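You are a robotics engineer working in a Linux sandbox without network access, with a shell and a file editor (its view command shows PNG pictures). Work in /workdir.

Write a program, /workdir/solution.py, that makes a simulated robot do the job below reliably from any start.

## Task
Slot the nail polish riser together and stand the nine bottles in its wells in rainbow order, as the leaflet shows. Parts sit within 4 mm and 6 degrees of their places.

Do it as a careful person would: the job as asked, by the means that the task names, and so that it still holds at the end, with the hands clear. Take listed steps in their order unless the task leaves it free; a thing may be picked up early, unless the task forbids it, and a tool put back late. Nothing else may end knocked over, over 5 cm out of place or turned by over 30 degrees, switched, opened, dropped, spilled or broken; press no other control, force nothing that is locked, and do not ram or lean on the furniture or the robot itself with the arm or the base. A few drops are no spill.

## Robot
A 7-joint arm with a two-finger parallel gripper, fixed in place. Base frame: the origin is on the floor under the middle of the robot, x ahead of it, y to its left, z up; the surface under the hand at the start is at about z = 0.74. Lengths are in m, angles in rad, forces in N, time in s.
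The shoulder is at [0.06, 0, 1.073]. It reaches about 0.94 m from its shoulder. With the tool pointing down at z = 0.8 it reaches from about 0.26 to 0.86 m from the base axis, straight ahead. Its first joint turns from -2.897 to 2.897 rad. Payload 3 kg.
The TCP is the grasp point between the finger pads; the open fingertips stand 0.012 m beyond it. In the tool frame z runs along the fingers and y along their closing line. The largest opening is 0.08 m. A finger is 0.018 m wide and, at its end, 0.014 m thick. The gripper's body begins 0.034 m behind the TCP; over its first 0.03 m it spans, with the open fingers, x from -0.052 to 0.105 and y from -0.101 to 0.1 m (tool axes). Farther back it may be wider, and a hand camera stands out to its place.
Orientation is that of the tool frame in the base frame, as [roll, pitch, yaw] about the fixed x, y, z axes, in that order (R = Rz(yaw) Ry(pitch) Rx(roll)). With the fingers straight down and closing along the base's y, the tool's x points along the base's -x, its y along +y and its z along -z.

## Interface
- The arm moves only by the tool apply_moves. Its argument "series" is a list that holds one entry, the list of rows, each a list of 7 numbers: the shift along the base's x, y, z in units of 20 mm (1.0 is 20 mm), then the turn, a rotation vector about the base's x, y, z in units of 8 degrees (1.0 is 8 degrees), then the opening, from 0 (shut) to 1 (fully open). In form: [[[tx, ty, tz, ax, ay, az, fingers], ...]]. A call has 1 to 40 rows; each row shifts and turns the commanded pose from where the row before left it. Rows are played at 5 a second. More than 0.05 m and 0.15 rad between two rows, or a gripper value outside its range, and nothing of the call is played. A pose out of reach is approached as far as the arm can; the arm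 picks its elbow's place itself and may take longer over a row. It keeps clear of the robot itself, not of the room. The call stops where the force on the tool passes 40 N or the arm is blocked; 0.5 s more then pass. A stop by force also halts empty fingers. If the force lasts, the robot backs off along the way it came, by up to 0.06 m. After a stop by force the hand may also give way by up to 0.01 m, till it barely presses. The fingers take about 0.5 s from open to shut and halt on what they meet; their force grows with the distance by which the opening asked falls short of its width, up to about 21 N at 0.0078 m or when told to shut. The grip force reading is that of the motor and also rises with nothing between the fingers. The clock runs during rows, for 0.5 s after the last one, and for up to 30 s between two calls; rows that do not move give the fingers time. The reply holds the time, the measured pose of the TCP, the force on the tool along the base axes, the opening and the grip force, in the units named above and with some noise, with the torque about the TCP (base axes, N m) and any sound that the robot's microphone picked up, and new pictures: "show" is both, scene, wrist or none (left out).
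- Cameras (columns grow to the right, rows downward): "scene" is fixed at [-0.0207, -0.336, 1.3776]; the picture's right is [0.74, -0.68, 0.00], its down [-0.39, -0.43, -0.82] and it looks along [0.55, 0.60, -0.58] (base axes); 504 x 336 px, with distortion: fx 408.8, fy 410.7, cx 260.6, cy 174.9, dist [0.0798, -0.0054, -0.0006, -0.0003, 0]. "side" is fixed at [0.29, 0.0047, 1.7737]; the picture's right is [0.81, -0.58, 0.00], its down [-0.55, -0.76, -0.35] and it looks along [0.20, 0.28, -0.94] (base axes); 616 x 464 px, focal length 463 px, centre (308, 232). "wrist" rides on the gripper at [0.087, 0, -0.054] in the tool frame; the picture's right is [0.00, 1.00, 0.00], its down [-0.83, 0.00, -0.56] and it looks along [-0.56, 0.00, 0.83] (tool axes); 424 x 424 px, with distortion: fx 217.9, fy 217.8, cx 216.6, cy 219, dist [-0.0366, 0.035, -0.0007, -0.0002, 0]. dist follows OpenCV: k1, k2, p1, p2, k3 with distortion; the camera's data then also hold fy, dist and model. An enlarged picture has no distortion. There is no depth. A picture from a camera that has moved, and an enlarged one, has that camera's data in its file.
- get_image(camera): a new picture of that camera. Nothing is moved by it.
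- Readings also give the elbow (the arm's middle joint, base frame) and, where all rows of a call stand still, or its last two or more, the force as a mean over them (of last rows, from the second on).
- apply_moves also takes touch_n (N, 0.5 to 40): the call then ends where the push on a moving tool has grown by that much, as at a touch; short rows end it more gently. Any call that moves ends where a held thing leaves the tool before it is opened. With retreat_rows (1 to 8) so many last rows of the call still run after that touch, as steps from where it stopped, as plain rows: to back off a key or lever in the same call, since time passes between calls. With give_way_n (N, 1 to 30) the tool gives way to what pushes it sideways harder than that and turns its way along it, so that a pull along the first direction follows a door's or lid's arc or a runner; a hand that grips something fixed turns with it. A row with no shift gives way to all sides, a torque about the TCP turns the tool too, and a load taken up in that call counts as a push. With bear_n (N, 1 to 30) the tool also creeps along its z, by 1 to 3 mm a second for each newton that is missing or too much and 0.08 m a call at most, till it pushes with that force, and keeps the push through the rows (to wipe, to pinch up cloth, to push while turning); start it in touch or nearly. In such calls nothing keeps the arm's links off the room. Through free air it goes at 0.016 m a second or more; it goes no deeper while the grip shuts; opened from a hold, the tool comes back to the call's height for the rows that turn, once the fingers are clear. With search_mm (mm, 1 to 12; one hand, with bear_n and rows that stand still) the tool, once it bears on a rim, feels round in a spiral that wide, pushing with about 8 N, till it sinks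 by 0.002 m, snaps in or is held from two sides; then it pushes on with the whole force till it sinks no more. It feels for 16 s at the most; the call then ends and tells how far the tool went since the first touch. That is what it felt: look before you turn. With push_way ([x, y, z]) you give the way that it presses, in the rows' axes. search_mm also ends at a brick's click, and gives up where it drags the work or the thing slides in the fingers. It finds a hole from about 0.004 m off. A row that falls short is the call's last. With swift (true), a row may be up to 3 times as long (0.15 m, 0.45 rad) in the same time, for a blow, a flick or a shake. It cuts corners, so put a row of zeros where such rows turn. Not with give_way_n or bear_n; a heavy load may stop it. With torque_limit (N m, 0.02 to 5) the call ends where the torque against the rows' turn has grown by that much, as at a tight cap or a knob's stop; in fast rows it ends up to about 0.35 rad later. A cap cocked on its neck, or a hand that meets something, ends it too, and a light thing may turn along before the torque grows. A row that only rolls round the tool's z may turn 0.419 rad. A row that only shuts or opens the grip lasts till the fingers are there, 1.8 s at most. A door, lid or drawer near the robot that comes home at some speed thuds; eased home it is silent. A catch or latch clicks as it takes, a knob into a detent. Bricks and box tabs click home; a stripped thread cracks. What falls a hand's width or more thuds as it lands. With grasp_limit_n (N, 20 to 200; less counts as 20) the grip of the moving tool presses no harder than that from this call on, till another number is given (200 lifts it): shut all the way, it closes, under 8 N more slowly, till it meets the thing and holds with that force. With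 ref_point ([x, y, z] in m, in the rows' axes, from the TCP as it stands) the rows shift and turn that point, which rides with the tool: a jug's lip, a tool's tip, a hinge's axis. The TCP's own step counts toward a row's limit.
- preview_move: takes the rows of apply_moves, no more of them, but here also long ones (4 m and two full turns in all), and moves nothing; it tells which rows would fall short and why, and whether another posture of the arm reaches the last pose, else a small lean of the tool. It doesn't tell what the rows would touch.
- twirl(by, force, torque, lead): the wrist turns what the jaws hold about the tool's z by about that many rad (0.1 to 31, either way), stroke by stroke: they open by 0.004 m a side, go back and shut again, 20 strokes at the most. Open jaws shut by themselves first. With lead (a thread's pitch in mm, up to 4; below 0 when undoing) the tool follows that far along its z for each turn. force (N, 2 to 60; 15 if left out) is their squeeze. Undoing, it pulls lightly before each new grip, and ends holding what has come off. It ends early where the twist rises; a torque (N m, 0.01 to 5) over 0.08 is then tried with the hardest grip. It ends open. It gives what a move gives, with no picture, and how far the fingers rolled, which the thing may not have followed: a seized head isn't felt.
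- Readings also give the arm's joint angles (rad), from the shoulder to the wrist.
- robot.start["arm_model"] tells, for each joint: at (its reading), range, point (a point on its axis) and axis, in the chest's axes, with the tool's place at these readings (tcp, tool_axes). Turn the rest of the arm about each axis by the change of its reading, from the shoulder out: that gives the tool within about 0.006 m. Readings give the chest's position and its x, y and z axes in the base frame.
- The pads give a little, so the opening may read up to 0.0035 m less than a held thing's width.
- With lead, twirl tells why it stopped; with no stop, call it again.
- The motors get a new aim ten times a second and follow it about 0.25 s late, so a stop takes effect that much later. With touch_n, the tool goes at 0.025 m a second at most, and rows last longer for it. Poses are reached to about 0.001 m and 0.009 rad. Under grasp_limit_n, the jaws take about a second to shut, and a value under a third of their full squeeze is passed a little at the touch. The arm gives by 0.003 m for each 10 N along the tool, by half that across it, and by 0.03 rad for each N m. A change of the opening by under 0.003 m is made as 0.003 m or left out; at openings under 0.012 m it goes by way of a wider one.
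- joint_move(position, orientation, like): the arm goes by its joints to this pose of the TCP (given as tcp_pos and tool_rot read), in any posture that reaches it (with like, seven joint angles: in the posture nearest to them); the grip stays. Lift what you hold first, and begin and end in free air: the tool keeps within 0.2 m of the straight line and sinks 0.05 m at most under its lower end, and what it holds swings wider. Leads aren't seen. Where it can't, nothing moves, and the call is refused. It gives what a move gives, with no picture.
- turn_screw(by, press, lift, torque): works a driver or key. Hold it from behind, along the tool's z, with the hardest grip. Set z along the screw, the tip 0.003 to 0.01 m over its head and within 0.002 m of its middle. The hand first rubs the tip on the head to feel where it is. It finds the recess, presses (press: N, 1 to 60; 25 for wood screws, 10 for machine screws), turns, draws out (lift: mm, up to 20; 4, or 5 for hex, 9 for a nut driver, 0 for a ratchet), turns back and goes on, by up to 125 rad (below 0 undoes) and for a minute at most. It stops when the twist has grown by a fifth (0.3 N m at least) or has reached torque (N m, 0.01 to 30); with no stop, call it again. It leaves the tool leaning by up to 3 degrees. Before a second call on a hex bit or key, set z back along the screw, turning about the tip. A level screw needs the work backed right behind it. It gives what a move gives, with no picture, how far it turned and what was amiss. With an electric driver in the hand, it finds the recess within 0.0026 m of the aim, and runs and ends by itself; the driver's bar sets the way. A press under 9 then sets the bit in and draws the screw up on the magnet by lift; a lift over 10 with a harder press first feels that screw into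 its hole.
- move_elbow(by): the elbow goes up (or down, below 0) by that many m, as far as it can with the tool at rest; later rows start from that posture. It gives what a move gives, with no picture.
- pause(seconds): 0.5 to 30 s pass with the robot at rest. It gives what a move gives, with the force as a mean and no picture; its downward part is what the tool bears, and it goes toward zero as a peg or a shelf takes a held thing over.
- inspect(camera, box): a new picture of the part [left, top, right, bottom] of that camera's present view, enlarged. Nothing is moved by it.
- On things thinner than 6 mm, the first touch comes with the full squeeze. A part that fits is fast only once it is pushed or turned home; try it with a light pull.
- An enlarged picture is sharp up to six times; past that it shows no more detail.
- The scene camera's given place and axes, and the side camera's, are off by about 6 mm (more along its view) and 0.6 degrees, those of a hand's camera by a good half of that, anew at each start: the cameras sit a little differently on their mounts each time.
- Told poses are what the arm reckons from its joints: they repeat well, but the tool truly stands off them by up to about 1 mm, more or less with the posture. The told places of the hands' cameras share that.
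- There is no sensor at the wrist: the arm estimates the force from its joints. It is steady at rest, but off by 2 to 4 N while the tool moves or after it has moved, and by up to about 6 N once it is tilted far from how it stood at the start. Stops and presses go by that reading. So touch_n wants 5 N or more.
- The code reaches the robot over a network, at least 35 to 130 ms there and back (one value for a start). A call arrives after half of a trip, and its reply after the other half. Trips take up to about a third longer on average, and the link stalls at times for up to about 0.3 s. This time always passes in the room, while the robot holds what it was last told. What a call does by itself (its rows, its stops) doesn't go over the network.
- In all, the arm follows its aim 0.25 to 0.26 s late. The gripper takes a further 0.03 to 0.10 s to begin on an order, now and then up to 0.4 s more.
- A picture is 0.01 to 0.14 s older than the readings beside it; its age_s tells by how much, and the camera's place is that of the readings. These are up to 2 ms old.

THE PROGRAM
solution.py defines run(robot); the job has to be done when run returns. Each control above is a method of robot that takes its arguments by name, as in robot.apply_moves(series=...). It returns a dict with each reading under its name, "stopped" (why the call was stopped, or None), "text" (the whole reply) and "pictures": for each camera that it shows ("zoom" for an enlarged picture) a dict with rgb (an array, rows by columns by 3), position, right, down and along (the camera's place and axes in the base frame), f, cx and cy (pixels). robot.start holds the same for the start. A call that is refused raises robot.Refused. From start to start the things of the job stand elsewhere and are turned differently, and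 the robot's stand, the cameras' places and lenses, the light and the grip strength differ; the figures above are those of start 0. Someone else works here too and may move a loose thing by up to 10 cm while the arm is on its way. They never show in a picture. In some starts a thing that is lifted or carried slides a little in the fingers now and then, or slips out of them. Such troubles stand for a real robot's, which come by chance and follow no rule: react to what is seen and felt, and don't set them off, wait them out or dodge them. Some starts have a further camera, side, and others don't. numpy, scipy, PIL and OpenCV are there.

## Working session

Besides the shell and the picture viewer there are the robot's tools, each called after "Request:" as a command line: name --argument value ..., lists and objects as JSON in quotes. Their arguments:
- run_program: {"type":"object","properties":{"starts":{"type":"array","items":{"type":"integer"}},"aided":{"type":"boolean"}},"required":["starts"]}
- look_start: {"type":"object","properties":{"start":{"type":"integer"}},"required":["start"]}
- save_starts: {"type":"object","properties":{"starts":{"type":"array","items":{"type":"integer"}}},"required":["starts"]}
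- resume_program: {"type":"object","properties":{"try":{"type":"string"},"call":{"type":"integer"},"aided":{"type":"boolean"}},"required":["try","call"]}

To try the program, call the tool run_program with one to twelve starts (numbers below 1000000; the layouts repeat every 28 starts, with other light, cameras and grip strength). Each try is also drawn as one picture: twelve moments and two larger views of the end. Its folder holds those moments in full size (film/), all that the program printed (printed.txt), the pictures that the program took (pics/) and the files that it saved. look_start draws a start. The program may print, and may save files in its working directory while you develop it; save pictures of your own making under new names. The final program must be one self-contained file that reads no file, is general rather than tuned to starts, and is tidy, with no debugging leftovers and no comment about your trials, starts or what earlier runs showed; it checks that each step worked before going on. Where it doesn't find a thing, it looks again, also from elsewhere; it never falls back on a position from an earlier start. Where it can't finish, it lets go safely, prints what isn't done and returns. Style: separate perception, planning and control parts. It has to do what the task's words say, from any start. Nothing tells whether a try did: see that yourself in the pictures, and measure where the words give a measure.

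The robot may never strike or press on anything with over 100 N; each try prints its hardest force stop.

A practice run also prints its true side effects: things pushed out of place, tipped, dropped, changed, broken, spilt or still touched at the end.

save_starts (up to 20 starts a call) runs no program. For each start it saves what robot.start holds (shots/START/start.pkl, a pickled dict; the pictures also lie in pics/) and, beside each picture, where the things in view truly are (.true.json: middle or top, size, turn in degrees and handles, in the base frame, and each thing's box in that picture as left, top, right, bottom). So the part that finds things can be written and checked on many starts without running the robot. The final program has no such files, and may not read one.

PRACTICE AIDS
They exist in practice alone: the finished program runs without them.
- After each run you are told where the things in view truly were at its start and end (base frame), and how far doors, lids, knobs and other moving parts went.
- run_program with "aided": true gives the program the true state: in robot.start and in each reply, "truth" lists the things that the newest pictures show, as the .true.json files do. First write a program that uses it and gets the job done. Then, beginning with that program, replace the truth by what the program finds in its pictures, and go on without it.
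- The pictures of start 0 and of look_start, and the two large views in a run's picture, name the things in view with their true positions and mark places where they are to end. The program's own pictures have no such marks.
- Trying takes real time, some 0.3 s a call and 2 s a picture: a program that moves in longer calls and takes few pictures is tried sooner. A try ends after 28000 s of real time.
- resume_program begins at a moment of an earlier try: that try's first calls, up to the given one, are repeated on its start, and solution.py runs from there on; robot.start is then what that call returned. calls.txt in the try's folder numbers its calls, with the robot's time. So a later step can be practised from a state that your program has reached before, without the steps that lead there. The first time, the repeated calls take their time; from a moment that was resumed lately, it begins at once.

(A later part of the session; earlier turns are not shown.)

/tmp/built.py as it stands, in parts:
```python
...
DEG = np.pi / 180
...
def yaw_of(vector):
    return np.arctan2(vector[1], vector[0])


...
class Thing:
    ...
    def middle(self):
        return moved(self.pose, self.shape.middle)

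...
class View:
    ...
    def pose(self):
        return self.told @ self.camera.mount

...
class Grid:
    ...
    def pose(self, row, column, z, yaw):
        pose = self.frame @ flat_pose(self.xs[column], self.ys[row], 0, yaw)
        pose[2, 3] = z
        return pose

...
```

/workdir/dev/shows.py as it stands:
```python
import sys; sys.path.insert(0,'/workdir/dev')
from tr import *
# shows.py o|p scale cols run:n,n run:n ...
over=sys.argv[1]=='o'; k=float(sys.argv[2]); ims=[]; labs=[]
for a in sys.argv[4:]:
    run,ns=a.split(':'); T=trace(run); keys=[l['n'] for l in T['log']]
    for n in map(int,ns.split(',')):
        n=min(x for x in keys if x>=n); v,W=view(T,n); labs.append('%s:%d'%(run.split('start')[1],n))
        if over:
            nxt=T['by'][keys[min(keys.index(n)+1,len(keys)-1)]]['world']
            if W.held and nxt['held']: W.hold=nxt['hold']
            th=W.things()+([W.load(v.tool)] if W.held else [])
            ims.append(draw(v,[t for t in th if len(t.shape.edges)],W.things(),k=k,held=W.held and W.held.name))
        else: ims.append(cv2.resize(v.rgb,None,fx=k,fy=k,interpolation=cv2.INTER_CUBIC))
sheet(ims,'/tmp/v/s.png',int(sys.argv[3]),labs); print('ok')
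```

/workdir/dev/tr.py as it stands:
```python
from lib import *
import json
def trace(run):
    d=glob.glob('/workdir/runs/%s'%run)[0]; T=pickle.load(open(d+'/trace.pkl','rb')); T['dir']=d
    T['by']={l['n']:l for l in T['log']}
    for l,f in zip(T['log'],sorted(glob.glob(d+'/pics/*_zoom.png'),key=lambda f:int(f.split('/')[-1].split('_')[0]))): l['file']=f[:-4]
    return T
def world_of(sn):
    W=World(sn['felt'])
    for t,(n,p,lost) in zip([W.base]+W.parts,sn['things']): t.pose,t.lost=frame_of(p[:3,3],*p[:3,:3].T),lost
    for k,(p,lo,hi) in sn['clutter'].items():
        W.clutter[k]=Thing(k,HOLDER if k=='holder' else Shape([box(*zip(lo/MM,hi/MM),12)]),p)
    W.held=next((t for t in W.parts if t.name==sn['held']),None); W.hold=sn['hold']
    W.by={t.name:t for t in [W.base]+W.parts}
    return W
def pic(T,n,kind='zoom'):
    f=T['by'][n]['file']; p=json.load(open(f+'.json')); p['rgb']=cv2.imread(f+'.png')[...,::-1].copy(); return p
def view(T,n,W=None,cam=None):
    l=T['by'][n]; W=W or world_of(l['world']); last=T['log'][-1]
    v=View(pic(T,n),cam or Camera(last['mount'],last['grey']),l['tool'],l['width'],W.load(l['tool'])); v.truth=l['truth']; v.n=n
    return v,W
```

```bash
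cd /workdir && grep -n -B12 -A14 'no longer' runs/020_start34/trace.txt | cut -c1-190; sed -n 50,60p runs/020_start34/calls.txt | cut -c1-250
```

```text
25-  46   126   riser True m 0.99 n 48 [-0.2  0.1  0.   0.  -0.  -0.1] 
26-  49   130   hold True m 0.90 n 120 [-0.   0.1  0.   0.   0.1 -0. ] 
27-  49   130   PRESS 7 height 0.3 [ 0.1  0.2  0.2 -0.1  0.1  0.1]
28-  52   133   riser True m 0.98 n 82 [ 0.  -0.2 -0.   0.   0.   0. ] 
29-  52   133   measure panel 2 True m 0.86 n 184 [-0.1  0.3  0.1  0.1 -0.2  0.1] 
30-  52   133 PICK shelf 1 -> bottom shelf cost 0.2 at [0.587 0.569 0.757] tilt 1 pick [90.  0.  1.] put [90. -0.  0.] open 58 real 565s
31-  54   139   measure shelf 1 True m 0.99 n 201 [-0.6  0.8 -1.7  0.3  0.2  0. ] 
32-  55   143    stop: stopped in row 10: the force on the tool changed by as much as was asked; the commanded pose now lies on the row's line, as far along as the tool got w 0.0577 F [1.0, 
33-  55   143 SETBACK stopped in row 10: the force on the tool changed by as much as was asked; the commanded pose now lies on the row's line, as far along as the tool got
34-  55   143 PICK shelf 3 -> bottom shelf cost 0.2 at [0.422 0.49  0.754] tilt 3 pick [19. -2. -2.] put [90. -0.  0.] open 62 real 593s
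35-  57   149   measure shelf 3 True m 0.98 n 201 [-0.3  0.9 -1.6  0.1 -0.1  0. ] 
36-  57   149   measure shelf 1 False m 0.74 n 141 [ 0.  0.  0.  0.  0. -0.] 
37:  57   149 SETBACK shelf 1 is no longer where it was
38-  61   158   riser True m 0.82 n 511 [ 0.1  0.7 -0.6  0.2  0.1  0. ] 
39-  61   158 find -> missing []
40-  63   166   measure shelf 1 True m 0.98 n 210 [ 0.2 -0.2  0.6  0.1  0.1 -0. ] 
41-  63   166 PICK shelf 3 -> bottom shelf cost 0.4 at [0.422 0.49  0.752] tilt 3 pick [199.   2.   1.] put [90. -0. -0.] open 62 real 686s
42-  65   174   measure shelf 3 True m 0.96 n 210 [ 0.4  0.5 -0.2  0.2  0.2 -0. ] 
43-  67   179   measure shelf 3 True m 0.94 n 156 [-0.1 -0.3  0.8  0.1 -0.   0. ] 
44-  70   183 PUT shelf 3 -> bottom shelf
45-  72   188   hold True m 0.94 n 147 [ 0.6  0.6  0.2  0.  -0.1  0.1] 
46-  72   188   riser True m 0.86 n 87 [-0.  -0.2  0.2 -0.1  0.1  0.1] 
47-  72   188   measure panel 2 True m 0.81 n 37 [ 0.1 -0.   0.   0.  -0.   0. ] 
48-  74   191   hold True m 0.95 n 147 [ 0.   0.1  0.   0.   0.  -0. ] 
49-  74   191   riser True m 0.91 n 64 [ 0.1  0.3  0.1 -0.  -0.1 -0.1] 
50-  74   191   measure panel 2 True m 0.85 n 25 [-0.1  0.  -0.  -0.  -0.  -0. ] 
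51-  77   195   hold True m 0.93 n 133 [-0.1  0.  -0.   0.   0.1 -0. ] 
50 131.2 s apply_moves
51 132.9 s apply_moves
52 133.0 s inspect
53 138.6 s apply_moves
54 138.7 s inspect
55 143.2 s apply_moves
56 148.8 s apply_moves
57 148.9 s inspect
58 153.7 s apply_moves
59 153.8 s inspect
60 157.7 s apply_moves
```

```bash
cd /workdir && awk '$1>=60 && $1<=215' runs/020_start38/trace.txt | cut -c1-150 | grep -v 'hold True m 0.[89].*\[ *-\?0\.[0-9]* *-\?0\.[0-9]* *-\?0\.[0-9]* '
```

```text
  60   140   riser True m 0.74 n 691 [ 0.5 -0.8  0.1  0.3 -0.7 -0.5] 
  60   140 PICK panel 1 -> right panel cost 0.2 at [ 0.567 -0.27   0.803] tilt 1 pick [-0. -0. -1.] put [55. -0. -1.] open 24 real 571s
  62   147   measure panel 1 True m 0.86 n 189 [-0.2 -0.3 -0.  -0.3  0.5  0.2] 
  64   152   measure panel 1 True m 0.84 n 143 [-0.4 -0.   0.1 -0.4  0.2  0.2] 
  66   154 PUT panel 1 -> right panel
  68   158   riser True m 0.91 n 79 [-0.4  0.1  1.1  0.2 -0.7  0. ] 
  70   162   riser True m 0.87 n 49 [-0.2  0.6  0.1  0.1 -0.1  0.2] 
  73   165   PRESS 7 height -2.8 [ 0.  -0.5 -2.9 -0.1 -0.1  0. ]
  76   168   riser True m 0.96 n 81 [ 0.2 -0.6 -0.5 -1.3  1.7 -0.1] 
  76   168   measure panel 1 True m 0.82 n 205 [ 1.1 -0.1 -0.7  0.7  1.  -0.2] 
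  80   175   riser True m 0.66 n 937 [-0.2  0.3 -1.8 -0.6  0.4 -0.2] 
  80   175 PICK shelf 1 -> bottom shelf cost 0.2 at [0.704 0.335 0.755] tilt 0 pick [92. -0.  0.] put [-35.   0.  -1.] open 62 real 737s
  82   182   measure shelf 1 True m 0.98 n 199 [ 0.3 -0.1  0.7 -0.1 -0.1 -0.2] 
  84   187   measure shelf 1 True m 0.97 n 134 [ 0.2 -0.1  0.2 -0.   0.  -0. ] 
  86   190 PUT shelf 1 -> bottom shelf
  87   191    stop: stopped in row 4: the held thing left the tool; the commanded pose is now the measured one w 0.0 F [-0.7, -1.3, 2.0]
  87   191 SETBACK stopped in row 4: the held thing left the tool; the commanded pose is now the measured one
  92   200   riser True m 0.72 n 511 [-0.3 -1.8 -0.2 -0.6  0.1  0.1] 
  92   200 find -> missing []
  94   210   measure shelf 1 True m 0.98 n 210 [-0.4  0.1  1.2 -0.3  0.   0. ] 
  94   210 PICK shelf 2 -> bottom shelf cost 0.3 at [0.587 0.42  0.755] tilt 1 pick [90. -0.  0.] put [-35.   0.  -2.] open 62 real 859s
  96   215   measure shelf 2 True m 0.98 n 199 [ 0.1  0.5  1.3  0.1 -0.3 -0. ] 
  98   219   measure shelf 2 True m 0.98 n 133 [-0.1  0.1  0.   0.   0.  -0. ] 
 100   222 PUT shelf 2 -> bottom shelf
 102   228   riser True m 0.82 n 68 [ 0.7  3.3  0.7  0.6 -0.1  0.6] 
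 102   228   measure panel 2 True m 0.79 n 32 [ 0. -0. -0. -0. -0. -0.] 
 104   231   riser None m 0.79 n 24 [ 0. -0.  0.  0.  0. -0.] 
 107   233   PRESS 7 height 33.4 [ 0.5 -0.4 19.5  0.2 -6.6  0.3]
 109   235   riser None m 0.90 n 18 [ 0. -0.  0.  0.  0. -0.] 
 112   237   PRESS 7 height 33.9 [ 1.3 -0.8 20.  -0.2 -6.6  0. ]
 114   238   riser None m 0.99 n 15 [ 0. -0.  0.  0.  0. -0.] 
 117   241   PRESS 7 height 16.7 [ 0.4 -2.   8.3 -0.3 -3.9 -0.3]
 119   242   riser True m 0.94 n 30 [-0.6  0.4  0.4  0.1 -0.   0.3] 
 122   245   PRESS 7 height 17.5 [ 0.5 -0.4 15.3  0.  -1.1 -0.1]
 124   246   riser True m 0.90 n 38 [ 0.9  0.5  0.1  0.1 -0.1  0.2] 
 127   249   PRESS 7 height 16.0 [ 2.  -0.5 14.7 -0.2 -0.6  0.1]
 129   250   riser True m 0.83 n 41 [ 0.6  0.3  0.1  0.  -0.   0.1] 
 129   250   measure panel 2 True m 0.76 n 30 [ 0.1 -0.  -0.  -0.  -0.  -0. ] 
 132   254   PRESS 7 height 15.7 [-0.3 -0.7  7.8  0.  -3.8  0.1]
 134   255   riser True m 0.83 n 65 [-0.1  0.3  0.  -0.  -0.   0.1] 
 134   255   measure panel 2 True m 0.79 n 48 [-0. -0. -0. -0. -0. -0.] 
 134   255 SETBACK the riser stands a little differently
 135   259 PUT shelf 2 -> bottom shelf
 137   260   riser True m 0.83 n 127 [-0.3 -0.4 -0.1 -0.2  0.5  0.2] 
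 137   260   measure panel 2 True m 0.82 n 93 [-0.2 -0.1  0.  -0.   0.2 -0.1] 
 139   264   riser True m 0.82 n 72 [ 0.1  0.7  0.2  0.1 -0.1  0.2] 
 139   264   measure panel 2 True m 0.80 n 53 [ 0. -0. -0. -0. -0. -0.] 
 142   266   PRESS 7 height 32.1 [ 0.5 -0.1 18.3  0.3 -6.5  0. ]
 144   268   riser True m 0.82 n 90 [ 3.1 -0.1  0.  -0.  -0.  -0. ] 
 144   268   measure panel 2 True m 0.81 n 64 [ 0.1 -0.1 -0.  -0.1  0.  -0.1] 
 147   270   PRESS 7 height 31.5 [ 0.7 -0.3 22.6  0.3 -4.2  0.5]
 149   272   riser True m 0.75 n 97 [ 1.8  0.  -0.2  0.1 -0.1 -0.1] 
 149   272   measure panel 2 True m 0.78 n 71 [ 0.1 -0.  -0.1 -0.   0.1 -0. ] 
 149   272 SETBACK the riser stands a little differently
 150   276 PUT shelf 2 -> bottom shelf
 152   282   riser True m 0.77 n 148 [-5.2 -0.3 -1.   0.4 -0.3 -1. ] 
 152   282   measure panel 1 True m 0.79 n 128 [ 0.3 -0.1 -0.  -0.1 -0.3 -0. ] 
 152   282 SETBACK the riser stands a little differently
 152   282 PUT shelf 2 -> None
 160   301   measure shelf 2 True m 0.91 n 135 [-0.   0.4  0.8  0.2  0.3  0.1] 
 164   308   riser True m 0.63 n 1048 [ 0.5 -1.4  1.2 -0.3 -0.   0.3] 
 164   308 PICK panel 2 -> left panel cost 1.0 at [0.409 0.201 0.803] tilt 5 pick [56.  0.  5.] put [56.  1.  0.] open 24 real 1445s
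 166   314   measure panel 2 True m 0.81 n 199 [-0.6 -0.2  0.3 -0.3  0.7  0.1] 
 168   319   measure panel 2 True m 0.91 n 157 [ 0.   0.1  0.3  0.4 -0.   0.1] 
 170   322 PUT panel 2 -> left panel
 172   324   riser True m 0.97 n 55 [ 0.   0.2  0.4  0.2 -0.1  0.2] 
 174   327   riser True m 0.97 n 46 [0.2 0.2 0.  0.  0.  0. ] 
 177   331   PRESS 7 height 0.9 [-0.3  0.3  0.7  0.2 -0.2 -0.2]
 180   335   riser True m 0.96 n 58 [ 0.1 -0.5  0.1  0.   0.  -0.1] 
 180   335   measure panel 2 True m 0.87 n 186 [-0.2 -0.6 -0.3  0.4  0.  -0.1] 
 180   335 PICK shelf 1 -> bottom shelf cost 0.3 at [0.705 0.335 0.756] tilt 0 pick [92.  0.  0.] put [-34.   0.  -1.] open 62 real 1596s
 182   338   measure shelf 1 True m 0.98 n 210 [-0.1  0.3 -0.1 -0.   0.1 -0.1] 
 184   343   measure shelf 1 True m 0.97 n 137 [-0.  -0.   0.6  0.   0.1  0. ] 
 186   346 PUT shelf 1 -> bottom shelf
 188   351   riser True m 0.86 n 88 [-0.5 -0.2  0.7  0.2 -0.  -0.1] 
 188   351   measure panel 2 True m 0.78 n 40 [0. 0. 0. 0. 0. 0.] 
 190   355   riser True m 0.98 n 48 [ 0.2  0.2  0.1  0.1 -0.1  0. ] 
 193   359   PRESS 7 height -0.5 [ 0.9 -0.3 -0.9  0.2 -0.2  0.1]
 196   362   riser True m 0.81 n 207 [ 0.   0.  -0.7  0.2  0.   0.1] 
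 196   362   measure shelf 1 True m 0.96 n 178 [ 0.6  0.3 -1.2  0.   0.1  0.1] 
 196   362 PICK shelf 3 -> middle shelf cost 0.9 at [0.417 0.342 0.753] tilt 2 pick [-1. -2.  0.] put [-34.  -0.  -0.] open 62 real 1717s
 198   366   measure shelf 3 True m 0.97 n 210 [-0.  -0.4 -0.4 -0.1 -0.2  0. ] 
 200   370   measure shelf 3 True m 0.92 n 126 [ 0.2  0.2  0.1 -0.1 -0.   0. ] 
 202   373 PUT shelf 3 -> middle shelf
 204   376   riser True m 0.83 n 110 [-0.7 -0.4 -0.4  0.   0.2  0. ] 
 204   376   measure panel 2 True m 0.79 n 43 [ 0.1 -0.  -0.  -0.  -0.1 -0. ] 
 206   380   riser True m 0.80 n 139 [ 0.5  0.3 -0.1 -0.   0.1  0. ] 
 206   380   measure panel 2 True m 0.82 n 44 [ 0.1  0.   0.   0.  -0.  -0. ] 
 209   383   PRESS 7 height 0.1 [ 0.3  0.1 -0.3  0.  -0.2  0.2]
 212   386   riser True m 0.82 n 351 [-0.1  0.1  0.  -0.  -0.2  0.1] 
 212   386   measure shelf 3 True m 0.93 n 178 [-0.2  0.  -0.3  0.  -0.1  0.2] 
 212   386 PICK shelf 2 -> top shelf cost 2.5 at [0.737 0.017 0.868] tilt 90 pick [ 45. -66.   0.] put [-35.  24.  -1.] open 62 real 1811s
 214   394   measure shelf 2 True m 0.94 n 122 [ 0.1 -0.   0.3 -0.3 -0.2  0.2] 
```

```bash
cd /workdir && PYTHONPATH=dev python - <<'E'
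from tr import *
T=trace('020_start34')
for n in (52,54,57,59,61,63,65):
    W=world_of(T['by'][n]['world']); p=W.by['shelf 1']; print(n,p.middle.round(4),round(yaw_of(p.pose[:3,0])/DEG,1),p.lost, T['by'][n]['tool'][:3,3].round(3))
E
grep -n 'stop:' runs/020_start34/trace.txt | cut -c1-330; python dev/shows.py o 1.2 3 020_start34:54,57,63
```

```text
32:  55   143    stop: stopped in row 10: the force on the tool changed by as much as was asked; the commanded pose now lies on the row's line, as far along as the tool got w 0.0577 F [1.0, -2.1, 1.7]
okTraceback (most recent call last):
  File "<stdin>", line 1, in <module>
  File "/workdir/dev/tr.py", line 1, in <module>
    from lib import *
  File "/workdir/dev/lib.py", line 2, in <module>
    import numpy as np, cv2
ModuleNotFoundError: No module named 'cv2'
```

```bash
cd /workdir && PYTHONPATH=dev:$PYTHONPATH python - <<'E'
from tr import *
T=trace('020_start34')
for n in (52,54,57,59,61,63,65):
    W=world_of(T['by'][n]['world']); p=W.by['shelf 1']; print(n,p.middle.round(4),round(yaw_of(p.pose[:3,0])/DEG,1),p.lost, T['by'][n]['tool'][:3,3].round(3))
E
```

```text
52 [0.59 0.57 0.76] -90.0 False [0.61 0.18 0.91]
54 [0.59 0.57 0.76] -90.0 False [0.59 0.57 0.84]
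57 [0.59 0.57 0.76] -90.0 False [0.42 0.49 0.84]
59 [0.59 0.57 0.76] -90.0 True [0.59 0.48 1.02]
61 [0.59 0.57 0.76] -90.0 True [0.49 0.57 1.02]
63 [0.6  0.62 0.75] -89.8 False [0.56 0.58 0.92]
65 [0.6  0.62 0.75] -89.8 False [0.44 0.5  0.84]
```

View /tmp/v/s.png

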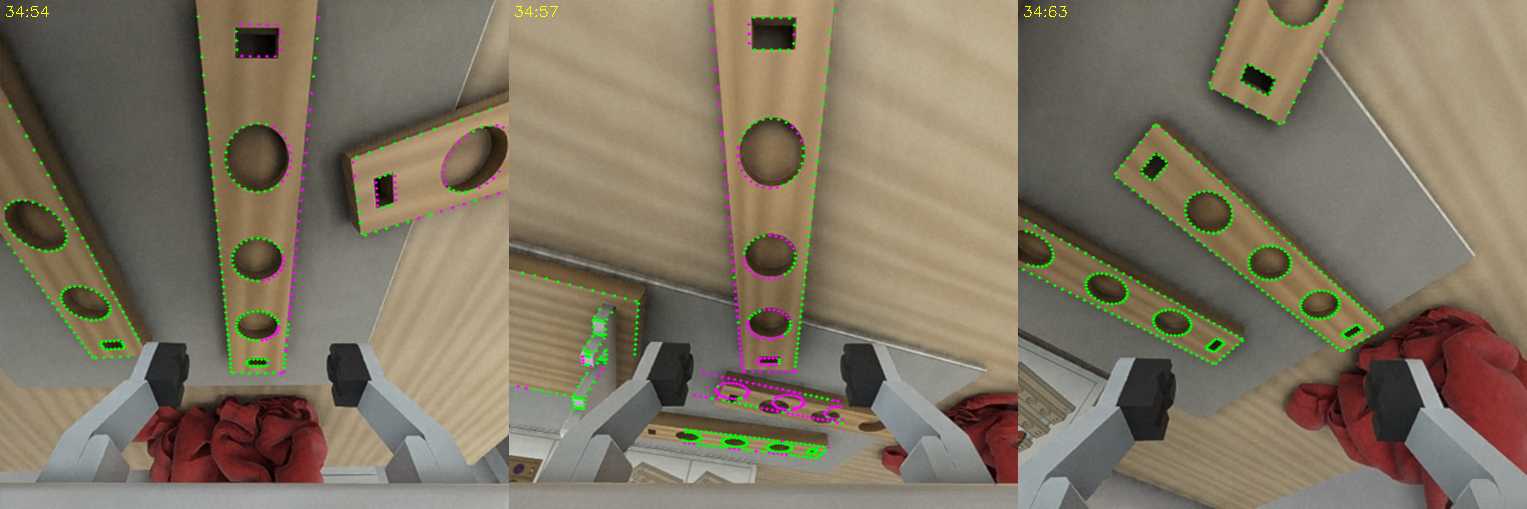

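```bash
cd /workdir && awk '$1<=60' runs/020_start38/trace.txt | cut -c1-150 | grep -v 'hold True m 0.[89].*\[ *-\?0\.[0-9]* *-\?0\.[0-9]* *-\?0\.[0-9]* '; echo; awk '$1<=190' runs/020_start55/trace.txt | cut -c1-150 | grep -v 'hold True m 0.[89].*\[ *-\?0\.[0-9]* *-\?0\.[0-9]* *-\?0\.[0-9]* '
```

```text
  16    32   riser True m 0.94 n 1150 [-3.8  5.4  2.   0.3  0.8  0.3] 
  16    32 find -> missing []
  20    51   riser True m 0.93 n 992 [-0.  -0.1 -0.2 -0.1  0.1 -0. ] 
  20    51 find -> missing []
  20    51 surveyed; mount [ 1.3  1.5 -2.5 -0.2  0.6 -0.2] real 184s
  20    51 PICK panel 2 -> left panel cost 0.4 at [ 0.566 -0.222  0.803] tilt 0 pick [-0.  0.  0.] put [55.  0.  0.] open 16 real 250s
  22    77   measure panel 2 True m 0.79 n 194 [ 0.   0.2  0.2  0.3 -0.1  0. ] 
  24    82   measure panel 2 True m 0.85 n 142 [-0.1 -0.3 -0.1 -0.2  0.   0.1] 
  26    85 PUT panel 2 -> left panel
  28    90   riser True m 0.99 n 66 [ 0.3 -0.3  0.1 -0.  -0.1  0.1] 
  30    93   riser True m 0.97 n 46 [ 0.2  0.   0.  -0.  -0.  -0. ] 
  33    97   PRESS 7 height -1.3 [-0.7  0.3 -1.5  0.1  0.1  0.2]
  36   100   riser True m 0.99 n 72 [-0.3  1.2  0.   0.  -0.1  0.1] 
  36   100   measure panel 2 True m 0.68 n 208 [-1.2  1.6  1.   4.  -2.1  0.2] 
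  40   107   riser True m 0.72 n 695 [ 0.7 -1.  -0.3  0.1 -0.5 -0.3] 
  40   107 PICK panel 2 -> left panel cost 0.6 at [0.402 0.204 0.801] tilt 3 pick [55. -3. -2.] put [54. -0. -1.] open 24 real 466s
  42   113   measure panel 2 True m 0.84 n 192 [-0.  -0.3 -1.7 -0.6 -0.4 -0.1] 
  44   118   measure panel 2 True m 0.93 n 146 [ 0.3 -0.1  0.  -0.4 -0.1  0. ] 
  46   121 PUT panel 2 -> left panel
  48   123   riser True m 0.98 n 71 [-0.9  0.  -0.2 -0.1  0.4  0.3] 
  50   126   riser True m 0.96 n 48 [0.2 0.1 0.  0.  0.  0. ] 
  53   130   PRESS 7 height -0.8 [-0.6 -0.2 -0.9  0.1 -0.  -0.1]
  56   133   riser True m 0.98 n 66 [-0.2  0.6  0.1  0.  -0.1  0.4] 
  56   133   measure panel 2 True m 0.76 n 208 [-0.7  1.   0.9  3.8 -1.9 -0. ] 
  60   140   riser True m 0.74 n 691 [ 0.5 -0.8  0.1  0.3 -0.7 -0.5] 
  60   140 PICK panel 1 -> right panel cost 0.2 at [ 0.567 -0.27   0.803] tilt 1 pick [-0. -0. -1.] put [55. -0. -1.] open 24 real 571s

  16    34   riser True m 0.95 n 1150 [ 3.7  1.5 -1.2  0.4  0.2 -0.3] 
  16    34 find -> missing []
  20    53   riser True m 0.90 n 998 [-0.2 -0.   0.2 -0.1  0.1  0. ] 
  20    53 find -> missing []
  20    53 surveyed; mount [-3.7 -0.1  1.4 -0.5  0.1  0.3] real 213s
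  20    53 PICK panel 1 -> left panel cost 0.4 at [0.614 0.248 0.802] tilt 0 pick [45. -0.  0.] put [132.   0.   0.] open 16 real 274s
  22    81   measure panel 1 True m 0.76 n 191 [-0.   0.6 -0.6 -0.1 -0.2 -0.2] 
  24    86   measure panel 1 True m 0.84 n 144 [-0.1 -0.5  0.3 -0.1 -0.  -0. ] 
  26    89 PUT panel 1 -> left panel
  28    94   riser True m 0.95 n 62 [ 0.6 -0.3 -0.3 -0.1 -0.   0. ] 
  30    98   riser True m 0.85 n 48 [-0.   0.1  0.   0.  -0.  -0. ] 
  33   101   PRESS 7 height -2.5 [-0.2  0.1 -2.8  0.2  0.3 -0.1]
  36   104   riser False m 0.79 n 67 [0. 0. 0. 0. 0. 0.] 
  36   104   measure panel 1 True m 0.71 n 205 [ 0.1  0.5 -6.1  0.4 -8.8  0.1] 
  40   111   riser True m 0.94 n 311 [-0.3  0.2  0.1  0.4 -3.3 -0. ] 
  40   111 PICK panel 1 -> left panel cost 1.5 at [0.189 0.404 0.796] tilt 9 pick [132.  -0.  -9.] put [132.  -0.  -3.] open 24 real 482s
  42   117   measure panel 1 True m 0.69 n 205 [ 0.6 -0.1 -0.   0.1 -0.2 -0.3] 
  44   122   measure panel 1 True m 0.89 n 145 [ 0.3 -0.1  0.4 -0.  -0.2 -0.1] 
  46   125 PUT panel 1 -> left panel
  48   127   riser True m 0.96 n 75 [-0.5 -0.1  0.  -0.1 -0.1 -0.1] 
  50   130   riser True m 0.89 n 48 [ 0.3  0.  -0.  -0.  -0.1 -0. ] 
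  53   133   PRESS 7 height 10.5 [ 1.5 -0.  10.3  0.1 -0.  -0. ]
  55   134   riser True m 0.91 n 48 [-0.3 -0.1 -0.  -0.  -0.  -0. ] 
  58   138   PRESS 7 height 0.1 [ 0.   0.6  0.   0.   0.1 -0. ]
  61   141   riser True m 0.83 n 73 [-0.  -0.2 -0.1 -0.   0.   0.1] 
  61   141   measure panel 1 True m 0.75 n 201 [ 0.3  0.6 -0.1  0.3 -5.3  0. ] 
  65   148   riser True m 0.82 n 700 [-0.3  0.3  0.2  0.2 -0.1 -0.1] 
  65   148 PICK panel 1 -> left panel cost 1.7 at [0.188 0.404 0.796] tilt 9 pick [132.  -0.  -9.] put [132.  -0.  -3.] open 24 real 620s
  67   154   measure panel 1 True m 0.67 n 199 [ 0.7 -0.2  0.3 -0.1 -0.3 -0.2] 
  69   158   measure panel 1 True m 0.88 n 158 [ 0.  -0.1  0.2  0.2  0.   0. ] 
  71   161 PUT panel 1 -> left panel
  73   163   riser False m 0.44 n 101 [ 0.  0.  0. -0. -0. -0.] 
  73   163 SETBACK the riser is no longer where it was
  73   163 PUT panel 1 -> None
  81   176   measure panel 1 True m 0.72 n 231 [ 0.1  0.7 -1.8  0.4  1.4  0.3] 
  85   184 find -> missing []
  89   194   riser True m 0.81 n 703 [ 0.2  0.3  0.2 -0.1  0.1  0.1] 
  89   194 PICK panel 1 -> left panel cost 1.9 at [0.189 0.405 0.795] tilt 7 pick [132.   0.  -7.] put [132.  -0.  -3.] open 24 real 833s
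  91   200   measure panel 1 True m 0.73 n 197 [ 0.8 -0.1  0.2  0.1 -0.2 -0.2] 
  93   204   measure panel 1 True m 0.87 n 158 [-0.1  0.1  0.6  0.2  0.  -0.1] 
  95   207 PUT panel 1 -> left panel
  97   209   riser True m 0.97 n 67 [-0.6 -0.4 -0.2 -0.1  0.   1. ] 
  99   213   hold True m 0.53 n 147 [ 0.  -0.   0.   0.   0.  -0.1] 
  99   213   riser True m 0.93 n 45 [ 0.2 -0.  -0.  -0.  -0.  -0. ] 
 102   216   PRESS 7 height 0.6 [-0.1  0.3  0.4  0.1  0.4 -0. ]
 105   220   riser True m 0.94 n 69 [ 0.  -0.2 -0.1 -0.   0.   0. ] 
 105   220   measure panel 1 True m 0.71 n 199 [-0.1  0.2 -0.1  0.1 -0.2 -0. ] 
 105   220 PICK panel 2 -> right panel cost 0.4 at [0.581 0.282 0.802] tilt 1 pick [45. -1. -0.] put [133.  -0.  -3.] open 24 real 921s
 107   224   measure panel 2 True m 0.87 n 212 [-0.7  0.1 -0.2 -0.6  0.1 -0.6] 
 109   229   measure panel 2 True m 0.84 n 145 [-0.   0.1  0.6 -0.2  0.1  0.1] 
 111   232 PUT panel 2 -> right panel
 113   236   riser True m 0.93 n 52 [-0.1  0.9  0.1  0.  -0.  -0. ] 
 115   240   riser True m 0.95 n 46 [-0.  0.  0.  0. -0.  0.] 
 118   244   PRESS 7 height -2.7 [ 1.   0.2 -2.9 -0.1  0.  -0.1]
 121   247   riser True m 0.92 n 52 [-0.1 -0.1 -0.  -0.  -0.   0.1] 
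 121   247   measure panel 2 True m 0.78 n 201 [ 0.3  0.3  0.7  0.2 -5.2  0.1] 
 125   254   riser True m 0.60 n 968 [-0.2 -0.4  0.2 -0.   0.2  0.1] 
 125   254 PICK panel 2 -> right panel cost 1.6 at [0.342 0.546 0.808] tilt 9 pick [133.  -0.  -9.] put [133.  -0.  -3.] open 24 real 1080s
 127   260   measure panel 2 True m 0.70 n 205 [-0.1  0.   0.6  0.1 -0.1 -0.1] 
 129   264   measure panel 2 True m 0.92 n 145 [ 0.5 -0.   0.5 -0.1 -0.1 -0.1] 
 131   267 PUT panel 2 -> right panel
 133   269   riser True m 0.92 n 51 [ 0.2  0.5  0.   0.  -0.1 -0.2] 
 135   273   riser True m 0.96 n 46 [ 0.1 -0.1 -0.  -0.  -0.  -0. ] 
 138   276   PRESS 7 height -2.2 [ 0.5  0.  -2.5 -0.2 -0.1 -0.1]
 141   279   riser True m 0.92 n 52 [-0.2 -0.   0.   0.   0.   0. ] 
 141   279   measure panel 2 True m 0.74 n 200 [-0.5  0.4  0.3  0.1 -1.4  0.1] 
 141   279 PICK shelf 2 -> bottom shelf cost 0.2 at [0.092 0.699 0.756] tilt 0 pick [135.   0.   0.] put [43. -3.  0.] open 58 real 1178s
 143   283   measure shelf 2 True m 0.94 n 199 [-0.8 -0.1 -1.2  0.2  0.2 -0.1] 
 145   288   measure shelf 2 True m 0.96 n 142 [-0.1  0.   0.2  0.1  0.  -0. ] 
 147   291 PUT shelf 2 -> bottom shelf
 149   295   riser True m 0.80 n 78 [-0.3  0.1 -0.1 -0.1 -0.2  0.3] 
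 149   295   measure panel 2 True m 0.73 n 35 [ 0.  0.  0.  0. -0.  0.] 
 151   299   riser None m 0.71 n 24 [-0. -0.  0.  0.  0. -0.] 
 154   302   PRESS 7 height 8.8 [-1.2 -0.6  7.6 -0.1  0.5 -0.2]
 156   304   PRESS 14 height 1.0 [-1.3 -0.9  0.2 -0.1 -0.3 -0.3]
 159   308   riser True m 0.69 n 148 [ 2.2  0.3 -0.1 -0.  -0.1 -0.4] 
 159   308   measure shelf 2 True m 0.94 n 167 [-0.8 -0.7 -0.3 -0.  -0.3 -0.3] 
 159   308 PICK shelf 1 -> middle shelf cost 0.2 at [0.145 0.755 0.754] tilt 0 pick [135.  -0.  -0.] put [223.   4.   0.] open 58 real 1348s
 161   314   measure shelf 1 True m 0.97 n 190 [ 0.9 -0.3  1.  -0.1 -0.  -0. ] 
 163   318   measure shelf 1 True m 0.96 n 139 [-0.1  0.1  0.4 -0.1 -0.  -0.1] 
 165   321 PUT shelf 1 -> middle shelf
 167   325   riser True m 0.82 n 63 [-0.2  0.1 -0.3  0.1  0.4  0.2] 
 167   325   measure panel 2 True m 0.81 n 26 [-0.2 -0.1 -0.  -0.   0.2  0. ] 
 169   329   riser True m 0.80 n 85 [-0.3 -0.5  0.7  0.  -0.2 -0. ] 
 172   332   PRESS 7 height 1.1 [-0.7 -0.4  0.   0.  -0.5  0.2]
 175   336   riser True m 0.78 n 312 [ 0.6  0.3 -0.3 -0.1 -0.1 -0. ] 
 175   336   measure shelf 1 True m 0.90 n 172 [-1.1 -0.7 -0.6 -0.  -0.2  0.1] 
 175   336 PICK shelf 3 -> top shelf cost 1.6 at [0.201 0.83  0.754] tilt 0 pick [119. -12.   0.] put [223.  -9.   0.] open 62 real 1498s
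 177   341   measure shelf 3 True m 0.95 n 210 [-0.4  0.3  0.8  0.   0.2  0. ] 
 179   346   measure shelf 3 True m 0.92 n 203 [-0.3 -0.3  0.  -0.1  0.  -0.1] 
 181   349 PUT shelf 3 -> top shelf
 183   354   riser True m 0.82 n 106 [-1.5 -0.6  1.4 -0.1  0.7  0.2] 
 183   354   measure panel 2 True m 0.87 n 43 [-0.   0.  -0.  -0.   0.1 -0. ] 
 185   357   riser True m 0.82 n 133 [ 0.8  0.5 -0.8  0.2 -0.4 -0.4] 
 188   361   PRESS 7 height 0.4 [-0.1 -0.7 -0.4  0.  -0.4  0. ]
```

```bash
cd /workdir && python dev/shows.py o 1.2 3 020_start38:56,60,80,102,107,164
```

```text
ok
```

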